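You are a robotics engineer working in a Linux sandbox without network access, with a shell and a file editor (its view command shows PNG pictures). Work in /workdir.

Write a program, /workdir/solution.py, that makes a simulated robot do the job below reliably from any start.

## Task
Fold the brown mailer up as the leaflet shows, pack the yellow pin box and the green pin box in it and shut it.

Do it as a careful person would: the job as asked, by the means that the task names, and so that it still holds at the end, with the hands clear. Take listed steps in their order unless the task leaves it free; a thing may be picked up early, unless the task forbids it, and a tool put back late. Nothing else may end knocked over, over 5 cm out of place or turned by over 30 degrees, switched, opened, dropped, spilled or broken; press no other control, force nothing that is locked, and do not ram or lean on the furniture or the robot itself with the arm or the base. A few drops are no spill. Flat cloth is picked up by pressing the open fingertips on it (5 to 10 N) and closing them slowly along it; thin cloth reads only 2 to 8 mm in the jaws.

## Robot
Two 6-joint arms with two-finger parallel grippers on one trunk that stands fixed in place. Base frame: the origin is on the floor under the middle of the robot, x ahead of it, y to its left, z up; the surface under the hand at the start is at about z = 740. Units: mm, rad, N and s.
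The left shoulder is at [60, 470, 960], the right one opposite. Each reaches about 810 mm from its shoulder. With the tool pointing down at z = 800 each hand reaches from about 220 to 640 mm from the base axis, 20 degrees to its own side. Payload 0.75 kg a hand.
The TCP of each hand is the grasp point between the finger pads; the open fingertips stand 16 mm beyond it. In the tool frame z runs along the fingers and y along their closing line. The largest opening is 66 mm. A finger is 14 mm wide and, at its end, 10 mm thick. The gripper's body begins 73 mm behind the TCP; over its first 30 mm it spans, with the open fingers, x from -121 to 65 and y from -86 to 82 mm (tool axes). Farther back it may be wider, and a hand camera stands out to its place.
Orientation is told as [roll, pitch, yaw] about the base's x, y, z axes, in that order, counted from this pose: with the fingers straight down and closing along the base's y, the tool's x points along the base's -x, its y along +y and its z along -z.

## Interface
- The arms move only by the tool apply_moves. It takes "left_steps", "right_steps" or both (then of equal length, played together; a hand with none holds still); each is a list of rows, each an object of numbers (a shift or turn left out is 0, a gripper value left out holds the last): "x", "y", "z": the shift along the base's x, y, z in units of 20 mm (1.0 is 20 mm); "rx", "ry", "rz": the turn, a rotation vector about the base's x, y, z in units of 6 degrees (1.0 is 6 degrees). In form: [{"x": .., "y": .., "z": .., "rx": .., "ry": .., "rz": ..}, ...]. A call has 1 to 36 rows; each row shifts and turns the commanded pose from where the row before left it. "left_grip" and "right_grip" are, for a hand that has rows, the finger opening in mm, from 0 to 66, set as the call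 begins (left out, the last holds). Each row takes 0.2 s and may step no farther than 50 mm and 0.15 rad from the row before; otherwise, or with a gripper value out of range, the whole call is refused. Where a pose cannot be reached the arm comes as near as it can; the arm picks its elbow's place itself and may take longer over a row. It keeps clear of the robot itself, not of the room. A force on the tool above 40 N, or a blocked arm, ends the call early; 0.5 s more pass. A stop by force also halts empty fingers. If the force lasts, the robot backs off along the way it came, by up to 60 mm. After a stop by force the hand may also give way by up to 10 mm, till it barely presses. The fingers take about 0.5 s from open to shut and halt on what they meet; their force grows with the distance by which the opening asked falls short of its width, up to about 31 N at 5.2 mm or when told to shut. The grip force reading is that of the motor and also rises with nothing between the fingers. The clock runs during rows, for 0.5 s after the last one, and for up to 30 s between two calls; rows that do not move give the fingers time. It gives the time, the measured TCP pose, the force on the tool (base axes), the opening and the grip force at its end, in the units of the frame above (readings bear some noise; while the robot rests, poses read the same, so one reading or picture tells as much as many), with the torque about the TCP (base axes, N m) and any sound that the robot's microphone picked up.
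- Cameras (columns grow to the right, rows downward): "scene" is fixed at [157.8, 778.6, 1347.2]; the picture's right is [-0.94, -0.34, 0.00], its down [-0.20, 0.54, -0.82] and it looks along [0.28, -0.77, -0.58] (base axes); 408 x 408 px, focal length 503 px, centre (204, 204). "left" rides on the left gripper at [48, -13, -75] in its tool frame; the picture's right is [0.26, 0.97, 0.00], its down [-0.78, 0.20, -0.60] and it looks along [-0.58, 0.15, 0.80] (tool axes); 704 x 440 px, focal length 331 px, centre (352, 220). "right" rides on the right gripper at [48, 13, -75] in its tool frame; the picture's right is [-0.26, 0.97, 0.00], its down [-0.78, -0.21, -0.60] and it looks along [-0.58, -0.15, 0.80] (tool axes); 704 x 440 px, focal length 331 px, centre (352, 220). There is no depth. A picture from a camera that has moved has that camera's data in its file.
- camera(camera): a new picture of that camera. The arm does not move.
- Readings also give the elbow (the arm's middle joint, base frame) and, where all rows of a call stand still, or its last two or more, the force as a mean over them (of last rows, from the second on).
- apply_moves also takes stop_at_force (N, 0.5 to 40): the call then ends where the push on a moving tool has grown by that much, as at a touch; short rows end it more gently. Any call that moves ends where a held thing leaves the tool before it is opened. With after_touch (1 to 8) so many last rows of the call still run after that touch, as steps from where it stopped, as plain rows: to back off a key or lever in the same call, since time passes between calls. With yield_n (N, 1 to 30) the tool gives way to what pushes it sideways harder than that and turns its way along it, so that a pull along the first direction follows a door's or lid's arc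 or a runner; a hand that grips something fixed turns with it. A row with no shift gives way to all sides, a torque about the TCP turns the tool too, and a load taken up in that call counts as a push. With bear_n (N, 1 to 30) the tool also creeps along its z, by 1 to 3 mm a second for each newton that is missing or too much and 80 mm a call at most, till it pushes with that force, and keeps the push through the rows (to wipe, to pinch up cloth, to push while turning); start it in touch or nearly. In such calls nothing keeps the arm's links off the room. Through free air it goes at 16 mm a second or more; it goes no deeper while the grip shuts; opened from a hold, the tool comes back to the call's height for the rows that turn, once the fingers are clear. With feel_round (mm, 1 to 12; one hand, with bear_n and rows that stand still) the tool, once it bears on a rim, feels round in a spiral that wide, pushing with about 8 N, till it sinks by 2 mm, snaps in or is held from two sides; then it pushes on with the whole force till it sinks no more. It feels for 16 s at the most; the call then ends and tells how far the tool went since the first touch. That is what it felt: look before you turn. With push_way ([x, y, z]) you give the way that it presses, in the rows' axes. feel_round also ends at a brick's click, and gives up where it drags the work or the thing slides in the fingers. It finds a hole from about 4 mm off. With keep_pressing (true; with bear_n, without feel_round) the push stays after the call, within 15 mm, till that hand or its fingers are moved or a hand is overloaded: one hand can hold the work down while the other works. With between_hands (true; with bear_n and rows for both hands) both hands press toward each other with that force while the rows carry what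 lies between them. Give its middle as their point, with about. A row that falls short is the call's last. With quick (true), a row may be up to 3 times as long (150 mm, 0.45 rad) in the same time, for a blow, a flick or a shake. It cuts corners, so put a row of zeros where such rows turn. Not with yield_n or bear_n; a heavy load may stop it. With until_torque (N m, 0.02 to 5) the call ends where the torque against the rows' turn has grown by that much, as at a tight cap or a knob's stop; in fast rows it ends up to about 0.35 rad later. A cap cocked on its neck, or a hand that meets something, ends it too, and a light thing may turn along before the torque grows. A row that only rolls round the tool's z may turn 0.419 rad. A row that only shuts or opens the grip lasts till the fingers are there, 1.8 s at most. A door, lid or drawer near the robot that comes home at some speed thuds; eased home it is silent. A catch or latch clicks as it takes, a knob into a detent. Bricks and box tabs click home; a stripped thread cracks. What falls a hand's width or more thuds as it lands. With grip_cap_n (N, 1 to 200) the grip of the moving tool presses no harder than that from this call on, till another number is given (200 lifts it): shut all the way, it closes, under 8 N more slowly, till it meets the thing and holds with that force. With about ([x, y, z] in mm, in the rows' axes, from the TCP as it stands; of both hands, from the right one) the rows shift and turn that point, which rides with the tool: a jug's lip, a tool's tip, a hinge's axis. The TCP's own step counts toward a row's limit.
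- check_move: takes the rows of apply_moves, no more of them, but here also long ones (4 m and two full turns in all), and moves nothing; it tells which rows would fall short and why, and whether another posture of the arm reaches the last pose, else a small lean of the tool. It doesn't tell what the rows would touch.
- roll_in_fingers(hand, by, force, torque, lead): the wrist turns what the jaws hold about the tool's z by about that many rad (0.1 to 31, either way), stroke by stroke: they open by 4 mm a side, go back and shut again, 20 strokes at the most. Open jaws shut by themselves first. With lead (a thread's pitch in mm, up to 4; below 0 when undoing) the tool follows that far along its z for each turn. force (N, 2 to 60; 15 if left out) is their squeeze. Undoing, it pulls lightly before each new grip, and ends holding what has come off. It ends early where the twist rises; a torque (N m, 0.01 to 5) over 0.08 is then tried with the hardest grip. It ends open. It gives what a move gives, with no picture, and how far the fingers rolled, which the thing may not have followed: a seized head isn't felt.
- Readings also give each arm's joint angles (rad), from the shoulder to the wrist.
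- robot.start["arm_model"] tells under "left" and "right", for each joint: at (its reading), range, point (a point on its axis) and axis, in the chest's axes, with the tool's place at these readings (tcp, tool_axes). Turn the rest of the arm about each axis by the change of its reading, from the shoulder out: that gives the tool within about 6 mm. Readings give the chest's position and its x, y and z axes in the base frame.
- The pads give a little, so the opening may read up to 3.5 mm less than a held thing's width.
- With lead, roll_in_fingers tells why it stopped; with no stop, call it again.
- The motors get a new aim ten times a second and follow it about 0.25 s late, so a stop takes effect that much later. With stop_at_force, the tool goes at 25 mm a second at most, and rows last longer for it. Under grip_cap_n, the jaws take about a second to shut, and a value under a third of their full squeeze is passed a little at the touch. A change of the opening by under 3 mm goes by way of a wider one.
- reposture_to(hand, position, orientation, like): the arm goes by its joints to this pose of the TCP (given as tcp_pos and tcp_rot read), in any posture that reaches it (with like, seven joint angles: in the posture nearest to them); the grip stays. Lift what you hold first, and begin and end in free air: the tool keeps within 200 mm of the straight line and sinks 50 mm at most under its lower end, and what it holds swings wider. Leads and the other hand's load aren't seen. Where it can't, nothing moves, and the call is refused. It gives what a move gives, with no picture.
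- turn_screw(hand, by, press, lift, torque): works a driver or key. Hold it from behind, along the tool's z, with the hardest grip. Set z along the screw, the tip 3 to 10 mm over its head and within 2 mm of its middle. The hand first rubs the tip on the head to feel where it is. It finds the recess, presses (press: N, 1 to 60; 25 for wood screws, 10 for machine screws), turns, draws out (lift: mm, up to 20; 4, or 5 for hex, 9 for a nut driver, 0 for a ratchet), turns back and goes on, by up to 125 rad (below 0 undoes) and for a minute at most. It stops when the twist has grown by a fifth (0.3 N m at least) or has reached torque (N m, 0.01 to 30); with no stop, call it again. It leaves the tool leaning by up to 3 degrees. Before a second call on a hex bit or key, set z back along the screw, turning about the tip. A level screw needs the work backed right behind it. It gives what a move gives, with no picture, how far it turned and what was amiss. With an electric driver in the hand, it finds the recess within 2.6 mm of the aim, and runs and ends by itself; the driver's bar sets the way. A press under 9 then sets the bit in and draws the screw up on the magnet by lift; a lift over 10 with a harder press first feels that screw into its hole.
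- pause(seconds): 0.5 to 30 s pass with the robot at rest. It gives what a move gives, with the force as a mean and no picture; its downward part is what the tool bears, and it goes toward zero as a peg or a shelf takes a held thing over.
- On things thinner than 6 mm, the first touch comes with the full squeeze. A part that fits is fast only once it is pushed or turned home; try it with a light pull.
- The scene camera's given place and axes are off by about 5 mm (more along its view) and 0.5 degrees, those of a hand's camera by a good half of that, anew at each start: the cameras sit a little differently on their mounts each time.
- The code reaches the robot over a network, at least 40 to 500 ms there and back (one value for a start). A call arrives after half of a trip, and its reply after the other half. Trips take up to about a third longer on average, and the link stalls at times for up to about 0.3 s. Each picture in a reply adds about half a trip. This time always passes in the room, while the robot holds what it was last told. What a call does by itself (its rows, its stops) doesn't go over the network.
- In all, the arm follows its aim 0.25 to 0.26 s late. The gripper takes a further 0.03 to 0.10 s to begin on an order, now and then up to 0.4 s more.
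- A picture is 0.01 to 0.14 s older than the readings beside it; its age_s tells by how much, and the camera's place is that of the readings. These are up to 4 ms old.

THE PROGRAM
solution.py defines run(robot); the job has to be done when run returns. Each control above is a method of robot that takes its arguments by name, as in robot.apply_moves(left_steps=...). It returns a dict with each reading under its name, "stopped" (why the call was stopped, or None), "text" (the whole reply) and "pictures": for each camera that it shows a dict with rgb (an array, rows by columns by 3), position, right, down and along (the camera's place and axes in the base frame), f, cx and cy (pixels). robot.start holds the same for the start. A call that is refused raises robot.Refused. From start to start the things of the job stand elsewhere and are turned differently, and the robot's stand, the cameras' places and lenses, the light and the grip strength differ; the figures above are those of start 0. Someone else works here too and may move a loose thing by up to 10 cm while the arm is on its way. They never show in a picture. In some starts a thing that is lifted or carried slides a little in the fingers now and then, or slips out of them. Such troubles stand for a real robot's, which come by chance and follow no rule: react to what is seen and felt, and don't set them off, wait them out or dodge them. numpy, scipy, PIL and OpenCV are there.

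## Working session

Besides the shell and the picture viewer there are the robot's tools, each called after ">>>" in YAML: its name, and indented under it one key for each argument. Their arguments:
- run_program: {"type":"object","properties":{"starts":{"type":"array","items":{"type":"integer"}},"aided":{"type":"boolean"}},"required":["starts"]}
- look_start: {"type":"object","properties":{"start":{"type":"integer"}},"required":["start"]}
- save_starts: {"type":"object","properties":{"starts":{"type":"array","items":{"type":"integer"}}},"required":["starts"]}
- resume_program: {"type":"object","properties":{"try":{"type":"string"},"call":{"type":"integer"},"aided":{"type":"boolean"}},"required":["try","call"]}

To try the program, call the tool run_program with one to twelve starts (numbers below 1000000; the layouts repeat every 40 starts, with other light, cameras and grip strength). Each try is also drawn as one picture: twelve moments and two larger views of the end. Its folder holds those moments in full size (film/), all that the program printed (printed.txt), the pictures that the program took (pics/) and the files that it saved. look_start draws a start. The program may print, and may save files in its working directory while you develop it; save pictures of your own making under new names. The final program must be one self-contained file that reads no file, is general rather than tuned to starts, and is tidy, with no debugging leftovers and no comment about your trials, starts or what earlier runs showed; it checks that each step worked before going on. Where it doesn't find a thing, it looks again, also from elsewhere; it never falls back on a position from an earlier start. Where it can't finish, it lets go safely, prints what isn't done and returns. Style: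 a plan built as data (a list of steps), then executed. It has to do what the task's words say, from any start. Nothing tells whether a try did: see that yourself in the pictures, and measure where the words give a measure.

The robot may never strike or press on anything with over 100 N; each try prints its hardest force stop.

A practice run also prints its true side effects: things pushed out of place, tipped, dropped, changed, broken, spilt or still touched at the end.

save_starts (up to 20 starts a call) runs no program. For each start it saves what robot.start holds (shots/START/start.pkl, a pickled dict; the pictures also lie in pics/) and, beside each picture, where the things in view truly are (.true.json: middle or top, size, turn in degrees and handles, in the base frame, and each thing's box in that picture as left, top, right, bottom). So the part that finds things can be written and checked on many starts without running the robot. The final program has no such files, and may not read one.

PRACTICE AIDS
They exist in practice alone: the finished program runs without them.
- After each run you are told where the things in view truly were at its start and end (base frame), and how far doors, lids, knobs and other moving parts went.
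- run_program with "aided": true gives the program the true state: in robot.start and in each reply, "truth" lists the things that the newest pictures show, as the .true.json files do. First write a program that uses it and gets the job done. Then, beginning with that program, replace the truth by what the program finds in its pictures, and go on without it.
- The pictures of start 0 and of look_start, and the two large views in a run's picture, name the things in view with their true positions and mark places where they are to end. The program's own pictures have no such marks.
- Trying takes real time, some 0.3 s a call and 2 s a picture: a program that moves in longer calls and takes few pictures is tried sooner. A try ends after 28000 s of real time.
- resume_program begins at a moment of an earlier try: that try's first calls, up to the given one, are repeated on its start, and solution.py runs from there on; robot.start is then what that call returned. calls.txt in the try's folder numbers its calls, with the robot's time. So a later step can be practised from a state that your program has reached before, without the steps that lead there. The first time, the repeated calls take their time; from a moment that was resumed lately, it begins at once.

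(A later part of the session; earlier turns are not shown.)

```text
truly, parts that move: brown mailer right outer wall turns from 90 (shut) to 0 (open) degrees: -0 at the start, -0.1 to 90.6 on the way, 89.6 at the end; brown mailer right back ear turns from 90 (shut) to 0 (open) degrees: 0 at the start, -33.8 to 172 on the way, 89.5 at the end; brown mailer right wall top turns from 90 (shut) to 0 (open) degrees: -0 at the start, -0 to 98.8 on the way, 79.7 at the end; brown mailer right inner wall turns from 90 (shut) to 0 (open) degrees: -0 at the start, -0 to 114.4 on the way, 99.5 at the end; brown mailer right front ear turns from 90 (shut) to 0 (open) degrees: -0 at the start, -61.3 to 172 on the way, 89.5 at the end; brown mailer right lid wing turns from 90 (shut) to 0 (open) degrees: 0 at the start, -32 to 62 on the way, -4.6 at the end; brown mailer back wall turns from 90 (shut) to 0 (open) degrees: -0 at the start, -0 to 148.8 on the way, 91.4 at the end; brown mailer front wall turns from 90 (shut) to 0 (open) degrees: 0 at the start, 0 to 155.6 on the way, 91.4 at the end
Stopped: the left hand has missed the left lid wing. Not done: bend the left wing; bend the right wing; set the front wall upright; tuck the lid in; press the lid home.

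start 211: the program ran to its end; ended at 711 s after 410 calls; force stops 0; side effects: none; picture: runs/077_start211/film.png
truly, at the start (base frame, mm): brown mailer middle [352.0, 0.0, 741.0], turned -88.0 degrees; yellow pin box middle [477.0, 322.0, 748.0], turned 151.0 degrees; brown mailer inside top [356.0, 0.0, 743.0], turned -88.0 degrees; green pin box middle [354.0, -289.0, 748.0], turned -131.0 degrees; brown mailer left wall top middle [347.0, 152.0, 741.0], turned to -0.0 degrees (shut 90.0, open 0.0); brown mailer left inner wall middle [346.0, 182.0, 741.0], turned to -0.0 degrees (shut 90.0, open 0.0); brown mailer left outer wall middle [348.0, 121.0, 741.0], turned to -0.0 degrees (shut 90.0, open 0.0); brown mailer right wall top middle [356.0, -152.0, 741.0], turned to -0.0 degrees (shut 90.0, open 0.0); brown mailer right inner wall middle [357.0, -182.0, 741.0], turned to -0.0 degrees (shut 90.0, open 0.0); brown mailer left front ear middle [271.0, 110.0, 741.0], turned to -0.0 degrees (shut 90.0, open 0.0); brown mailer right outer wall middle [356.0, -121.0, 741.0], turned to -0.0 degrees (shut 90.0, open 0.0); brown mailer right front ear middle [278.0, -115.0, 741.0], turned to -0.0 degrees (shut 90.0, open 0.0); brown mailer left back ear middle [426.0, 115.0, 741.0], turned to 0.0 degrees (shut 90.0, open 0.0); brown mailer right back ear middle [433.0, -110.0, 741.0], turned to 0.0 degrees (shut 90.0, open 0.0); brown mailer front wall middle [273.0, -2.0, 741.0], turned to 0.0 degrees (shut 90.0, open 0.0); brown mailer back wall middle [431.0, 2.0, 741.0], turned to -0.0 degrees (shut 90.0, open 0.0)
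truly, at the end (base frame, mm): brown mailer middle [361.0, -21.0, 741.0], turned -90.0 degrees; brown mailer right wall top middle [361.0, -112.0, 797.0], turned to 79.5 degrees (shut 90.0, open 0.0); brown mailer left wall top middle [361.0, 69.0, 797.0], turned to 80.4 degrees (shut 90.0, open 0.0); brown mailer right outer wall middle [361.0, -115.0, 769.0], turned to 89.6 degrees (shut 90.0, open 0.0); brown mailer left outer wall middle [361.0, 72.0, 769.0], turned to 89.6 degrees (shut 90.0, open 0.0); brown mailer right inner wall middle [361.0, -108.0, 771.0], turned to 99.6 degrees (shut 90.0, open 0.0); brown mailer left inner wall middle [361.0, 65.0, 771.0], turned to 98.7 degrees (shut 90.0, open 0.0); brown mailer lid middle [361.0, -21.0, 795.0], turned to 90.3 degrees (shut 90.0, open 0.0); brown mailer front wall middle [309.0, -21.0, 769.0], turned to 89.0 degrees (shut 90.0, open 0.0); brown mailer back wall middle [412.0, -22.0, 769.0], turned to 91.4 degrees (shut 90.0, open 0.0); leaflet middle [709.0, -13.0, 873.0], turned -89.0 degrees
truly, parts that move: brown mailer left wall top turns from 90 (shut) to 0 (open) degrees: -0 at the start, -0 to 99.2 on the way, 80.4 at the end; brown mailer left inner wall turns from 90 (shut) to 0 (open) degrees: -0 at the start, -0 to 114.3 on the way, 98.7 at the end; brown mailer left outer wall turns from 90 (shut) to 0 (open) degrees: -0 at the start, -0.1 to 90.5 on the way, 89.6 at the end; brown mailer right wall top turns from 90 (shut) to 0 (open) degrees: -0 at the start, -0 to 99.2 on the way, 79.5 at the end; brown mailer right inner wall turns from 90 (shut) to 0 (open) degrees: -0 at the start, -0.1 to 115.4 on the way, 99.6 at the end; brown mailer left front ear turns from 90 (shut) to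 0 (open) degrees: -0 at the start, -34.7 to 172 on the way, 89.4 at the end; brown mailer right outer wall turns from 90 (shut) to 0 (open) degrees: -0 at the start, -0.1 to 90.5 on the way, 89.6 at the end; brown mailer right front ear turns from 90 (shut) to 0 (open) degrees: -0 at the start, -29.1 to 172 on the way, 89.4 at the end
The mailer is folded, packed and shut.

start 214: the program ran to its end; ended at 831 s after 455 calls; force stops 0; side effects: none; picture: runs/077_start214/film.png
truly, at the start (base frame, mm): brown mailer middle [411.0, 76.0, 741.0], turned -39.0 degrees; yellow pin box middle [302.0, 333.0, 748.0], turned -161.0 degrees; brown mailer inside top [413.0, 79.0, 743.0], turned -39.0 degrees; green pin box middle [596.0, -169.0, 748.0], turned -3.0 degrees; brown mailer left back ear middle [373.0, 207.0, 741.0], turned to 0.0 degrees (shut 90.0, open 0.0); brown mailer left outer wall middle [317.0, 152.0, 741.0], turned to -0.0 degrees (shut 90.0, open 0.0); brown mailer left wall top middle [293.0, 172.0, 741.0], turned to -0.0 degrees (shut 90.0, open 0.0); brown mailer left lid wing middle [431.0, 262.0, 741.0], turned to 0.0 degrees (shut 90.0, open 0.0); brown mailer left inner wall middle [270.0, 191.0, 741.0], turned to -0.0 degrees (shut 90.0, open 0.0); brown mailer back wall middle [461.0, 137.0, 741.0], turned to -0.0 degrees (shut 90.0, open 0.0); brown mailer lid middle [510.0, 197.0, 741.0], turned to -0.0 degrees (shut 90.0, open 0.0); brown mailer left front ear middle [275.0, 87.0, 741.0], turned to -0.0 degrees (shut 90.0, open 0.0); brown mailer front wall middle [361.0, 15.0, 741.0], turned to 0.0 degrees (shut 90.0, open 0.0); brown mailer tuck flap middle [556.0, 254.0, 741.0], turned to -0.0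 degrees (shut 90.0, open 0.0); brown mailer right back ear middle [547.0, 65.0, 741.0], turned to 0.0 degrees (shut 90.0, open 0.0); brown mailer right lid wing middle [589.0, 133.0, 741.0], turned to 0.0 degrees (shut 90.0, open 0.0)
truly, at the end (base frame, mm): brown mailer middle [369.0, 68.0, 741.0], turned -100.0 degrees; brown mailer left wall top middle [385.0, 157.0, 797.0], turned to 79.9 degrees (shut 90.0, open 0.0); brown mailer right wall top middle [353.0, -21.0, 797.0], turned to 80.4 degrees (shut 90.0, open 0.0); brown mailer left outer wall middle [385.0, 160.0, 769.0], turned to 89.6 degrees (shut 90.0, open 0.0); brown mailer right outer wall middle [353.0, -24.0, 769.0], turned to 89.6 degrees (shut 90.0, open 0.0); brown mailer left inner wall middle [384.0, 153.0, 771.0], turned to 99.2 degrees (shut 90.0, open 0.0); brown mailer right inner wall middle [354.0, -17.0, 771.0], turned to 98.8 degrees (shut 90.0, open 0.0); brown mailer left lid wing middle [383.0, 145.0, 776.0], turned to 100.1 degrees (shut 90.0, open 0.0); brown mailer right lid wing middle [355.0, -10.0, 776.0], turned to 99.6 degrees (shut 90.0, open 0.0); brown mailer lid middle [369.0, 68.0, 795.0], turned to 89.8 degrees (shut 90.0, open 0.0); brown mailer tuck flap middle [321.0, 76.0, 770.0], turned to 89.8 degrees (shut 90.0, open 0.0); brown mailer front wall middle [318.0, 77.0, 769.0], turned to 89.0 degrees (shut 90.0, open 0.0); brown mailer back wall middle [419.0, 59.0, 769.0], turned to 91.4 degrees (shut 90.0, open 0.0); leaflet middle [710.0, 356.0, 873.0], turned -46.0 degrees
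truly, parts that move: brown mailer left back ear turns from 90 (shut) to 0 (open) degrees: 0 at the start, -35.2 to 172 on the way, 89.4 at the end; brown mailer left outer wall turns from 90 (shut) to 0 (open) degrees: -0 at the start, -0.1 to 90.5 on the way, 89.6 at the end; brown mailer left wall top turns from 90 (shut) to 0 (open) degrees: -0 at the start, -0 to 99.3 on the way, 79.9 at the end; brown mailer left lid wing turns from 90 (shut) to 0 (open) degrees: 0 at the start, -39.3 to 172 on the way, 100.1 at the end; brown mailer left inner wall turns from 90 (shut) to 0 (open) degrees: -0 at the start, -0 to 114.2 on the way, 99.2 at the end; brown mailer back wall turns from 90 (shut) to 0 (open) degrees: -0 at the start, -0.1 to 148.5 on the way, 91.4 at the end; brown mailer lid turns from 90 (shut) to 0 (open) degrees: -0 at the start, -9.3 to 89.8 on the way, 89.8 at the end; brown mailer left front ear turns from 90 (shut) to 0 (open) degrees: -0 at the start, -29.4 to 172 on the way, 89.4 at the end
The mailer is folded, packed and shut.

start 219: the program ran to its end; ended at 796 s after 448 calls; force stops 0; side effects: none; picture: runs/077_start219/film.png
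truly, at the start (base frame, mm): brown mailer middle [349.0, -22.0, 741.0], turned -83.0 degrees; yellow pin box middle [451.0, 251.0, 748.0], turned 3.0 degrees; brown mailer inside top [353.0, -21.0, 743.0], turned -83.0 degrees; green pin box middle [361.0, -338.0, 748.0], turned -144.0 degrees; brown mailer left back ear middle [412.0, 99.0, 741.0], turned to 0.0 degrees (shut 90.0, open 0.0); brown mailer left wall top middle [330.0, 129.0, 741.0], turned to -0.0 degrees (shut 90.0, open 0.0); brown mailer left outer wall middle [334.0, 98.0, 741.0], turned to -0.0 degrees (shut 90.0, open 0.0); brown mailer left inner wall middle [326.0, 159.0, 741.0], turned to -0.0 degrees (shut 90.0, open 0.0); brown mailer left lid wing middle [492.0, 99.0, 741.0], turned to 0.0 degrees (shut 90.0, open 0.0); brown mailer back wall middle [428.0, -12.0, 741.0], turned to -0.0 degrees (shut 90.0, open 0.0); brown mailer left front ear middle [258.0, 80.0, 741.0], turned to -0.0 degrees (shut 90.0, open 0.0); brown mailer right front ear middle [286.0, -143.0, 741.0], turned to -0.0 degrees (shut 90.0, open 0.0); brown mailer right outer wall middle [364.0, -142.0, 741.0], turned to -0.0 degrees (shut 90.0, open 0.0); brown mailer right wall top middle [368.0, -172.0, 741.0], turned to -0.0 degrees (shut 90.0, open 0.0); brown mailer lid middle [504.0, -2.0, 741.0], turned to -0.0 degrees (shut 90.0, open 0.0); brown mailer right inner wall middle [372.0, -202.0, 741.0], turned to -0.0 degrees (shut 90.0, open 0.0)
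truly, at the end (base frame, mm): brown mailer middle [350.0, -22.0, 741.0], turned -88.0 degrees; brown mailer right wall top middle [352.0, -112.0, 797.0], turned to 79.3 degrees (shut 90.0, open 0.0); brown mailer left wall top middle [347.0, 68.0, 797.0], turned to 80.1 degrees (shut 90.0, open 0.0); brown mailer right outer wall middle [352.0, -115.0, 769.0], turned to 89.6 degrees (shut 90.0, open 0.0); brown mailer left outer wall middle [347.0, 72.0, 769.0], turned to 89.6 degrees (shut 90.0, open 0.0); brown mailer right inner wall middle [352.0, -108.0, 771.0], turned to 99.8 degrees (shut 90.0, open 0.0); brown mailer left inner wall middle [347.0, 65.0, 771.0], turned to 99.1 degrees (shut 90.0, open 0.0); brown mailer lid middle [350.0, -22.0, 795.0], turned to 90.1 degrees (shut 90.0, open 0.0); brown mailer front wall middle [298.0, -23.0, 769.0], turned to 89.0 degrees (shut 90.0, open 0.0); brown mailer back wall middle [400.0, -20.0, 769.0], turned to 91.4 degrees (shut 90.0, open 0.0); leaflet middle [711.0, 20.0, 873.0], turned -90.0 degrees
truly, parts that move: brown mailer left back ear turns from 90 (shut) to 0 (open) degrees: 0 at the start, -33.6 to 172 on the way, 89.5 at the end; brown mailer left wall top turns from 90 (shut) to 0 (open) degrees: -0 at the start, -0 to 99.2 on the way, 80.1 at the end; brown mailer left outer wall turns from 90 (shut) to 0 (open) degrees: -0 at the start, -0.1 to 90.6 on the way, 89.6 at the end; brown mailer left inner wall turns from 90 (shut) to 0 (open) degrees: -0 at the start, -0 to 114.6 on the way, 99.1 at the end; brown mailer left lid wing turns from 90 (shut) to 0 (open) degrees: 0 at the start, -14.1 to 172 on the way, 99.6 at the end; brown mailer back wall turns from 90 (shut) to 0 (open) degrees: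 -0 at the start, -0 to 147.3 on the way, 91.4 at the end; brown mailer left front ear turns from 90 (shut) to 0 (open) degrees: -0 at the start, -39.5 to 172 on the way, 89.4 at the end; brown mailer right front ear turns from 90 (shut) to 0 (open) degrees: -0 at the start, -40.4 to 172 on the way, 89.4 at the end
The mailer is folded, packed and shut.

start 224: the program ran to its end; ended at 703 s after 404 calls; force stops 0; side effects: none; picture: runs/077_start224/film.png
truly, at the start (base frame, mm): brown mailer middle [312.0, -47.0, 741.0], turned -75.0 degrees; yellow pin box middle [348.0, 257.0, 748.0], turned -91.0 degrees; brown mailer inside top [316.0, -46.0, 743.0], turned -75.0 degrees; green pin box middle [300.0, -374.0, 748.0], turned -132.0 degrees; brown mailer left back ear middle [357.0, 82.0, 741.0], turned to 0.0 degrees (shut 90.0, open 0.0); brown mailer right wall top middle [352.0, -193.0, 741.0], turned to -0.0 degrees (shut 90.0, open 0.0); brown mailer right inner wall middle [360.0, -222.0, 741.0], turned to -0.0 degrees (shut 90.0, open 0.0); brown mailer right outer wall middle [344.0, -164.0, 741.0], turned to -0.0 degrees (shut 90.0, open 0.0); brown mailer left outer wall middle [280.0, 70.0, 741.0], turned to -0.0 degrees (shut 90.0, open 0.0); brown mailer left lid wing middle [437.0, 93.0, 741.0], turned to 0.0 degrees (shut 90.0, open 0.0); brown mailer right back ear middle [417.0, -135.0, 741.0], turned to 0.0 degrees (shut 90.0, open 0.0); brown mailer back wall middle [388.0, -26.0, 741.0], turned to -0.0 degrees (shut 90.0, open 0.0); brown mailer left wall top middle [272.0, 99.0, 741.0], turned to -0.0 degrees (shut 90.0, open 0.0); brown mailer left inner wall middle [264.0, 128.0, 741.0], turned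 to -0.0 degrees (shut 90.0, open 0.0); brown mailer right front ear middle [267.0, -176.0, 741.0], turned to -0.0 degrees (shut 90.0, open 0.0); brown mailer lid middle [463.0, -6.0, 741.0], turned to -0.0 degrees (shut 90.0, open 0.0)
truly, at the end (base frame, mm): brown mailer middle [371.0, -21.0, 741.0], turned -86.0 degrees; brown mailer left wall top middle [364.0, 69.0, 797.0], turned to 79.7 degrees (shut 90.0, open 0.0); brown mailer right wall top middle [378.0, -111.0, 797.0], turned to 79.3 degrees (shut 90.0, open 0.0); brown mailer left outer wall middle [364.0, 72.0, 769.0], turned to 89.6 degrees (shut 90.0, open 0.0); brown mailer right outer wall middle [378.0, -114.0, 769.0], turned to 89.6 degrees (shut 90.0, open 0.0); brown mailer left inner wall middle [365.0, 65.0, 771.0], turned to 99.4 degrees (shut 90.0, open 0.0); brown mailer right inner wall middle [378.0, -107.0, 771.0], turned to 99.8 degrees (shut 90.0, open 0.0); brown mailer lid middle [371.0, -21.0, 795.0], turned to 90.2 degrees (shut 90.0, open 0.0); brown mailer tuck flap middle [322.0, -25.0, 770.0], turned to 89.4 degrees (shut 90.0, open 0.0); brown mailer front wall middle [319.0, -25.0, 769.0], turned to 89.0 degrees (shut 90.0, open 0.0); brown mailer back wall middle [422.0, -17.0, 769.0], turned to 91.4 degrees (shut 90.0, open 0.0); leaflet middle [708.0, -94.0, 873.0], turned -89.0 degrees
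truly, parts that move: brown mailer left back ear turns from 90 (shut) to 0 (open) degrees: 0 at the start, -40.1 to 172 on the way, 89.5 at the end; brown mailer right wall top turns from 90 (shut) to 0 (open) degrees: -0 at the start, -0 to 98.8 on the way, 79.3 at the end; brown mailer right inner wall turns from 90 (shut) to 0 (open) degrees: -0 at the start, -0 to 114.1 on the way, 99.8 at the end; brown mailer right outer wall turns from 90 (shut) to 0 (open) degrees: -0 at the start, -0.1 to 90.5 on the way, 89.6 at the end; brown mailer left outer wall turns from 90 (shut) to 0 (open) degrees: -0 at the start, -0.1 to 90.5 on the way, 89.6 at the end; brown mailer left lid wing turns from 90 (shut) to 0 (open) degrees: 0 at the start, -32.6 to 172 on the way, 99.4 at the end; brown mailer right back ear turns from 90 (shut) to 0 (open) degrees: 0 at the start, -36 to 172 on the way, 89.5 at the end; brown mailer back wall turns from 90 (shut) to 0 (open) degrees: -0 at the start, -0 to 149.6 on the way, 91.4 at the end
The mailer is folded, packed and shut.

start 228: the program ran to its end; ended at 725 s after 400 calls; force stops 0; side effects: none; picture: runs/077_start228/film.png
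truly, at the start (base frame, mm): brown mailer middle [321.0, -29.0, 741.0], turned -100.0 degrees; yellow pin box middle [350.0, 290.0, 748.0], turned 13.0 degrees; brown mailer inside top [324.0, -29.0, 743.0], turned -100.0 degrees; green pin box middle [535.0, -244.0, 748.0], turned -134.0 degrees; brown mailer right back ear middle [377.0, -153.0, 741.0], turned to 0.0 degrees (shut 90.0, open 0.0); brown mailer right lid wing middle [457.0, -156.0, 741.0], turned to 0.0 degrees (shut 90.0, open 0.0); brown mailer right outer wall middle [299.0, -148.0, 741.0], turned to -0.0 degrees (shut 90.0, open 0.0); brown mailer right wall top middle [294.0, -178.0, 741.0], turned to -0.0 degrees (shut 90.0, open 0.0); brown mailer right inner wall middle [289.0, -208.0, 741.0], turned to -0.0 degrees (shut 90.0, open 0.0); brown mailer back wall middle [398.0, -42.0, 741.0], turned to -0.0 degrees (shut 90.0, open 0.0); brown mailer lid middle [475.0, -56.0, 741.0], turned to -0.0 degrees (shut 90.0, open 0.0); brown mailer left inner wall middle [352.0, 150.0, 741.0], turned to -0.0 degrees (shut 90.0, open 0.0); brown mailer left wall top middle [347.0, 121.0, 741.0], turned to -0.0 degrees (shut 90.0, open 0.0); brown mailer right front ear middle [224.0, -125.0, 741.0], turned to -0.0 degrees (shut 90.0, open 0.0); brown mailer left outer wall middle [342.0, 91.0, 741.0], turned to -0.0 degrees (shut 90.0, open 0.0); brown mailer left front ear middle [264.0, 96.0, 741.0], turned to -0.0 degrees (shut 90.0, open 0.0)
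truly, at the end (base frame, mm): brown mailer middle [339.0, -20.0, 741.0], turned -89.0 degrees; brown mailer left wall top middle [338.0, 70.0, 797.0], turned to 80.2 degrees (shut 90.0, open 0.0); brown mailer right wall top middle [341.0, -110.0, 797.0], turned to 80.2 degrees (shut 90.0, open 0.0); brown mailer left outer wall middle [338.0, 73.0, 769.0], turned to 89.6 degrees (shut 90.0, open 0.0); brown mailer left inner wall middle [338.0, 66.0, 771.0], turned to 99.0 degrees (shut 90.0, open 0.0); brown mailer right outer wall middle [341.0, -113.0, 769.0], turned to 89.6 degrees (shut 90.0, open 0.0); brown mailer right inner wall middle [341.0, -106.0, 771.0], turned to 99.0 degrees (shut 90.0, open 0.0); brown mailer lid middle [340.0, -20.0, 795.0], turned to 89.9 degrees (shut 90.0, open 0.0); brown mailer front wall middle [287.0, -21.0, 769.0], turned to 89.0 degrees (shut 90.0, open 0.0); brown mailer back wall middle [390.0, -19.0, 769.0], turned to 91.4 degrees (shut 90.0, open 0.0); leaflet middle [717.0, 64.0, 873.0], turned -91.0 degrees
truly, parts that move: brown mailer right back ear turns from 90 (shut) to 0 (open) degrees: 0 at the start, -31.3 to 172 on the way, 89.5 at the end; brown mailer right lid wing turns from 90 (shut) to 0 (open) degrees: 0 at the start, -33.6 to 172 on the way, 99.7 at the end; brown mailer right outer wall turns from 90 (shut) to 0 (open) degrees: -0 at the start, -0.1 to 90.5 on the way, 89.6 at the end; brown mailer right wall top turns from 90 (shut) to 0 (open) degrees: -0 at the start, -0 to 98.6 on the way, 80.2 at the end; brown mailer right inner wall turns from 90 (shut) to 0 (open) degrees: -0 at the start, -0 to 113 on the way, 99 at the end; brown mailer back wall turns from 90 (shut) to 0 (open) degrees: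 -0 at the start, -0 to 147.4 on the way, 91.4 at the end; brown mailer lid turns from 90 (shut) to 0 (open) degrees: -0 at the start, -21 to 89.9 on the way, 89.9 at the end; brown mailer left inner wall turns from 90 (shut) to 0 (open) degrees: -0 at the start, -0 to 114.6 on the way, 99 at the end
The mailer is folded, packed and shut.

start 232: the program ran to its end; ended at 711 s after 387 calls; force stops 0; side effects: none; picture: runs/077_start232/film.png
truly, at the start (base frame, mm): brown mailer middle [306.0, -8.0, 741.0], turned -83.0 degrees; yellow pin box middle [402.0, 306.0, 748.0], turned -156.0 degrees; brown mailer inside top [310.0, -7.0, 743.0], turned -83.0 degrees; green pin box middle [453.0, -224.0, 748.0], turned 82.0 degrees; brown mailer right back ear middle [396.0, -110.0, 741.0], turned to 0.0 degrees (shut 90.0, open 0.0); brown mailer right lid wing middle [474.0, -90.0, 741.0], turned to 0.0 degrees (shut 90.0, open 0.0); brown mailer right outer wall middle [320.0, -128.0, 741.0], turned to -0.0 degrees (shut 90.0, open 0.0); brown mailer right wall top middle [324.0, -158.0, 741.0], turned to -0.0 degrees (shut 90.0, open 0.0); brown mailer right inner wall middle [328.0, -188.0, 741.0], turned to -0.0 degrees (shut 90.0, open 0.0); brown mailer back wall middle [384.0, 2.0, 741.0], turned to -0.0 degrees (shut 90.0, open 0.0); brown mailer lid middle [461.0, 11.0, 741.0], turned to -0.0 degrees (shut 90.0, open 0.0); brown mailer right front ear middle [242.0, -129.0, 741.0], turned to -0.0 degrees (shut 90.0, open 0.0); brown mailer tuck flap middle [534.0, 20.0, 741.0], turned to -0.0 degrees (shut 90.0, open 0.0); brown mailer front wall middle [227.0, -17.0, 741.0], turned to 0.0 degrees (shut 90.0, open 0.0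); brown mailer left back ear middle [369.0, 113.0, 741.0], turned to 0.0 degrees (shut 90.0, open 0.0); brown mailer left inner wall middle [283.0, 173.0, 741.0], turned to -0.0 degrees (shut 90.0, open 0.0)
truly, at the end (base frame, mm): brown mailer middle [360.0, -18.0, 741.0], turned -87.0 degrees; brown mailer right wall top middle [364.0, -108.0, 797.0], turned to 79.6 degrees (shut 90.0, open 0.0); brown mailer left wall top middle [356.0, 72.0, 797.0], turned to 79.6 degrees (shut 90.0, open 0.0); brown mailer right outer wall middle [364.0, -111.0, 769.0], turned to 89.6 degrees (shut 90.0, open 0.0); brown mailer left outer wall middle [356.0, 75.0, 769.0], turned to 89.6 degrees (shut 90.0, open 0.0); brown mailer right inner wall middle [364.0, -104.0, 771.0], turned to 99.5 degrees (shut 90.0, open 0.0); brown mailer left inner wall middle [356.0, 68.0, 771.0], turned to 99.5 degrees (shut 90.0, open 0.0); brown mailer left lid wing middle [357.0, 60.0, 776.0], turned to 100.1 degrees (shut 90.0, open 0.0); brown mailer lid middle [360.0, -18.0, 795.0], turned to 90.1 degrees (shut 90.0, open 0.0); brown mailer front wall middle [308.0, -20.0, 769.0], turned to 89.0 degrees (shut 90.0, open 0.0); brown mailer back wall middle [411.0, -16.0, 769.0], turned to 91.4 degrees (shut 90.0, open 0.0); leaflet middle [702.0, 23.0, 873.0], turned -90.0 degrees
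truly, parts that move: brown mailer right back ear turns from 90 (shut) to 0 (open) degrees: 0 at the start, -36.2 to 172 on the way, 89.5 at the end; brown mailer right lid wing turns from 90 (shut) to 0 (open) degrees: 0 at the start, -32.5 to 172 on the way, 99.5 at the end; brown mailer right outer wall turns from 90 (shut) to 0 (open) degrees: -0 at the start, -0.1 to 90.5 on the way, 89.6 at the end; brown mailer right wall top turns from 90 (shut) to 0 (open) degrees: -0 at the start, -0 to 99.2 on the way, 79.6 at the end; brown mailer right inner wall turns from 90 (shut) to 0 (open) degrees: -0 at the start, -0 to 114.3 on the way, 99.5 at the end; brown mailer back wall turns from 90 (shut) to 0 (open) degrees: -0 at the start, -0 to 149.7 on the way, 91.4 at the end; brown mailer lid turns from 90 (shut) to 0 (open) degrees: -0 at the start, -18 to 90.1 on the way, 90.1 at the end; brown mailer right front ear turns from 90 (shut) to 0 (open) degrees: -0 at the start, -58.5 to 172 on the way, 89.4 at the end
The mailer is folded, packed and shut.

start 238: the program ran to its end; ended at 889 s after 408 calls; force stops 0; side effects: none; picture: runs/077_start238/film.png
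truly, at the start (base frame, mm): brown mailer middle [343.0, 13.0, 741.0], turned -92.0 degrees; yellow pin box middle [388.0, 283.0, 748.0], turned -130.0 degrees; brown mailer inside top [347.0, 12.0, 743.0], turned -92.0 degrees; green pin box middle [416.0, -288.0, 748.0], turned 139.0 degrees; brown mailer right wall top middle [339.0, -139.0, 741.0], turned to -0.0 degrees (shut 90.0, open 0.0); brown mailer right outer wall middle [340.0, -108.0, 741.0], turned to -0.0 degrees (shut 90.0, open 0.0); brown mailer right inner wall middle [338.0, -169.0, 741.0], turned to -0.0 degrees (shut 90.0, open 0.0); brown mailer right front ear middle [263.0, -98.0, 741.0], turned to -0.0 degrees (shut 90.0, open 0.0); brown mailer right back ear middle [418.0, -102.0, 741.0], turned to 0.0 degrees (shut 90.0, open 0.0); brown mailer left outer wall middle [347.0, 133.0, 741.0], turned to -0.0 degrees (shut 90.0, open 0.0); brown mailer left wall top middle [348.0, 164.0, 741.0], turned to -0.0 degrees (shut 90.0, open 0.0); brown mailer left front ear middle [269.0, 127.0, 741.0], turned to -0.0 degrees (shut 90.0, open 0.0); brown mailer left inner wall middle [349.0, 194.0, 741.0], turned to -0.0 degrees (shut 90.0, open 0.0); brown mailer left back ear middle [424.0, 123.0, 741.0], turned to 0.0 degrees (shut 90.0, open 0.0); brown mailer front wall middle [265.0, 15.0, 741.0], turned to 0.0 degrees (shut 90.0, open 0.0); brown mailer back wall middle [423.0, 10.0, 741.0], turned to -0.0 degrees (shut 90.0, open 0.0)
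truly, at the end (base frame, mm): brown mailer middle [359.0, -21.0, 741.0], turned -85.0 degrees; brown mailer left wall top middle [352.0, 69.0, 797.0], turned to 79.4 degrees (shut 90.0, open 0.0); brown mailer right wall top middle [366.0, -111.0, 797.0], turned to 79.4 degrees (shut 90.0, open 0.0); brown mailer left outer wall middle [351.0, 72.0, 769.0], turned to 89.6 degrees (shut 90.0, open 0.0); brown mailer right outer wall middle [367.0, -114.0, 769.0], turned to 89.6 degrees (shut 90.0, open 0.0); brown mailer left inner wall middle [352.0, 65.0, 771.0], turned to 99.8 degrees (shut 90.0, open 0.0); brown mailer right inner wall middle [366.0, -107.0, 771.0], turned to 99.7 degrees (shut 90.0, open 0.0); brown mailer lid middle [359.0, -21.0, 795.0], turned to 90.0 degrees (shut 90.0, open 0.0); brown mailer tuck flap middle [310.0, -25.0, 770.0], turned to 89.6 degrees (shut 90.0, open 0.0); brown mailer front wall middle [307.0, -25.0, 769.0], turned to 89.0 degrees (shut 90.0, open 0.0); brown mailer back wall middle [410.0, -17.0, 769.0], turned to 91.4 degrees (shut 90.0, open 0.0); leaflet middle [708.0, -107.0, 873.0], turned -93.0 degrees
truly, parts that move: brown mailer right wall top turns from 90 (shut) to 0 (open) degrees: -0 at the start, -0 to 98.6 on the way, 79.4 at the end; brown mailer right outer wall turns from 90 (shut) to 0 (open) degrees: -0 at the start, -0.1 to 90.6 on the way, 89.6 at the end; brown mailer right inner wall turns from 90 (shut) to 0 (open) degrees: -0 at the start, -0 to 113.2 on the way, 99.7 at the end; brown mailer right front ear turns from 90 (shut) to 0 (open) degrees: -0 at the start, -33.6 to 172 on the way, 89.4 at the end; brown mailer right back ear turns from 90 (shut) to 0 (open) degrees: 0 at the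 start, -35.4 to 172 on the way, 89.5 at the end; brown mailer left outer wall turns from 90 (shut) to 0 (open) degrees: -0 at the start, -0.1 to 90.5 on the way, 89.6 at the end; brown mailer left wall top turns from 90 (shut) to 0 (open) degrees: -0 at the start, -0 to 99.1 on the way, 79.4 at the end; brown mailer left front ear turns from 90 (shut) to 0 (open) degrees: -0 at the start, -33.3 to 172 on the way, 89.4 at the end
The mailer is folded, packed and shut.
```

```bash
cd /workdir && ls runs/077_start203 runs/077_start203/film; tail -28 runs/077_start203/calls.txt | cut -c1-260; cat src/b_hands.py
```

```text
runs/077_start203:
calls.txt
film
film.png
pics
printed.txt
solution.py

runs/077_start203/film:
00_0s.png
01_19s.png
02_35s.png
03_54s.png
04_73s.png
05_85s.png
06_104s.png
07_118s.png
08_140s.png
09_181s.png
10_204s.png
11_239s.png
102 183.5 s camera
103 188.1 s apply_moves
104 191.3 s apply_moves
105 192.8 s apply_moves
106 194.4 s apply_moves
107 195.6 s apply_moves
108 197.2 s apply_moves
109 198.9 s apply_moves
110 200.5 s apply_moves
111 203.9 s apply_moves
112 208.1 s apply_moves
113 208.2 s camera
114 215.4 s apply_moves
115 216.8 s apply_moves
116 217.8 s apply_moves
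117 220.5 s apply_moves
118 222.1 s apply_moves
119 223.5 s apply_moves
120 225.2 s apply_moves
121 226.4 s apply_moves
122 227.4 s apply_moves
123 228.6 s apply_moves
124 229.6 s apply_moves
125 231.0 s apply_moves
126 233.0 s apply_moves
127 234.5 s apply_moves
128 238.1 s apply_moves
129 239.2 s apply_moves


# ------------------------------------------------------------------ both hands

# Corners of the gripper's rail and of the things mounted beside it, in the fingertip frame.
GRIPPER_BODY = np.array([(x, y * side, -back) for side in (1, -1) for x, y, backs in (
    (-33, 86, (88, 120)), (25, 86, (88, 120)), (-119, 27, (107, 155)), (65, 26, (84, 110))) for back in backs])


class Hands:
    """Moves the two hands along paths of true poses and takes pictures."""

    def __init__(self, robot):
        self.robot = robot
        self.arms = {hand: Arm(robot.start, hand) for hand in HANDS}
        self.reply = robot.start
        self.clicks = 0
        self.casts = {}     # the card's tint in each camera
        self.first_views = [View(robot.start["pictures"][name], self.arms, name, self.casts) for name in CAMERAS]

    def _call(self, **arguments):
        """Send rows and take in the reply. Returns why the call was stopped, if it was."""
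        self.reply = self.robot.apply_moves(**arguments)
        self.clicks += str(self.reply.get("heard", "")).count("click")
        short = [key for key in self.reply if "out of reach" in key]
        stopped = self.reply["stopped"] or (short[0] if short else "")
        for hand, arm in self.arms.items():
            arm.read(self.reply)
            if stopped and ("left the tool" not in stopped or hand + "_steps" in arguments):
                arm.lose_aim()
        return stopped

    def _send(self, paths, free, **options):
        before = {hand: self.arms[hand].q for hand in paths}
        stopped = self._call(**{hand + "_steps": self.arms[hand].rows_for(path) for hand, path in paths.items()},
                             **options)
        if "left the tool" in stopped:      # card sliding between the fingers counts as that
            row = int(re.search(r"row (\d+)", stopped)[1])
            self._send({hand: path[row - 1:] for hand, path in paths.items()}, free, **options)
        elif stopped:
            raise Trouble("a move was stopped: " + stopped)
        else:
            for hand in set(free) & set(paths):
                self.arms[hand].learn(before[hand])

    def trace(self, ways, step, seeds=None):
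        """Joint paths, of equal length, along straight pieces through each hand's poses."""
        paths = {hand: [] for hand in ways}
        seeds = dict(seeds or {hand: self.arms[hand].goal for hand in ways})
        last = {hand: self.arms[hand].forward(seeds[hand] + self.arms[hand].offset)[0] for hand in ways}
        for k in range(max(map(len, ways.values()))):
            gaps = {hand: gap(last[hand], way[min(k, len(way) - 1)]) for hand, way in ways.items()}
            count = max(max(np.linalg.norm(g[:3]) / step, np.linalg.norm(g[3:]) / min(0.11, 0.015 * step))
                        for g in gaps.values())
            count = max(1, int(np.ceil(count - 0.05)))
            for hand, g in gaps.items():
                for share in np.arange(1, count + 1) / count:
                    q = self.arms[hand].joints_for(moved(last[hand], g * share), seeds[hand])
                    if q is None or abs(q - seeds[hand]).max() > 0.7:
                        raise Trouble("the %s hand cannot reach a place that it needs" % hand)
                    paths[hand].append(q)
                    seeds[hand] = q
                last[hand] = moved(last[hand], g)
        return paths

    def play(self, paths, free=(), grips=None, **options):
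        options.update({hand + "_grip": float(width) for hand, width in (grips or {}).items()})
        length = len(next(iter(paths.values())))
        calls = -(-length // 36)
        for k in range(calls):
            part = slice(k * length // calls, (k + 1) * length // calls)
            self._send({hand: path[part] for hand, path in paths.items()}, free, **options)

    def move(self, ways, step=25, touching=(), push=None, grips=None, settle=None, **options):
        """Move each hand through its poses, step mm a row. Hands that are touching something keep their push."""
        ways = {hand: way if isinstance(way, list) else [way] for hand, way in ways.items()}
        push = push or {}
        free = [hand for hand in ways if hand not in touching and hand not in push]
        for hand in ways:
            self.arms[hand].push = np.array(push.get(hand, (0, 0, 0)), float)
            if hand not in touching:
                self.arms[hand].goal = self.arms[hand].q.copy()
        self.play(self.trace(ways, step), free, grips, **options)
        for _ in range(3 if settle else 0):
            off = [hand for hand in free if np.linalg.norm(gap(self.arms[hand].pose, ways[hand][-1])[:3]) > settle]
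            if not off:
                break
            self.move({hand: ways[hand][-1] for hand in off}, step=2)

    def bear(self, hand, force):
        """Lean on what the hand touches or holds, without moving it."""
        arm = self.arms[hand]
        arm.push = np.array(force, float)
        arm.slip = np.clip(arm.slip + arm.push @ arm.forward(arm.goal)[1][:3] / 200, -1, 1)
        self.play({hand: [arm.goal] * 2})

    def ease(self, hand):
        """Rise a little for as long as the hand bears hard on something."""
        for _ in range(3):
            if self.reply[hand + "_force"][2] > 14:
                self.move({hand: frame(pos=1.5 * UP) @ self.arms[hand].pose}, step=2)

    def grip(self, grips, **options):
        """Set the openings while the hands stand still."""
        for hand, width in grips.items():
            options.update({hand + "_steps": [{"x": 0.0}], hand + "_grip": float(width)})
        if "left the tool" in self._call(**options):
            self._call(**options)

    def reaches(self, hand, way, spare=0.1):
        """Whether the hand can follow these poses, with some range to spare and clear of the robot's own frame."""
        try:
            path = np.array(self.trace({hand: way}, 40)[hand])
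        except Trouble:
            return False
        arm = self.arms[hand]
        body = np.vstack([apply(arm.forward(q + arm.offset)[0], GRIPPER_BODY) for q in path])
        return (np.minimum(path - arm.LOWER, arm.UPPER - path).min() > spare
                and not ((body[:, 0] < 195) & (body[:, 2] < 848)).any())

    def wait(self, seconds):
        self.robot.pause(seconds=seconds)

    def look(self, name):
        return View(self.robot.camera(camera=name)["pictures"][name], self.arms, name, self.casts)
```

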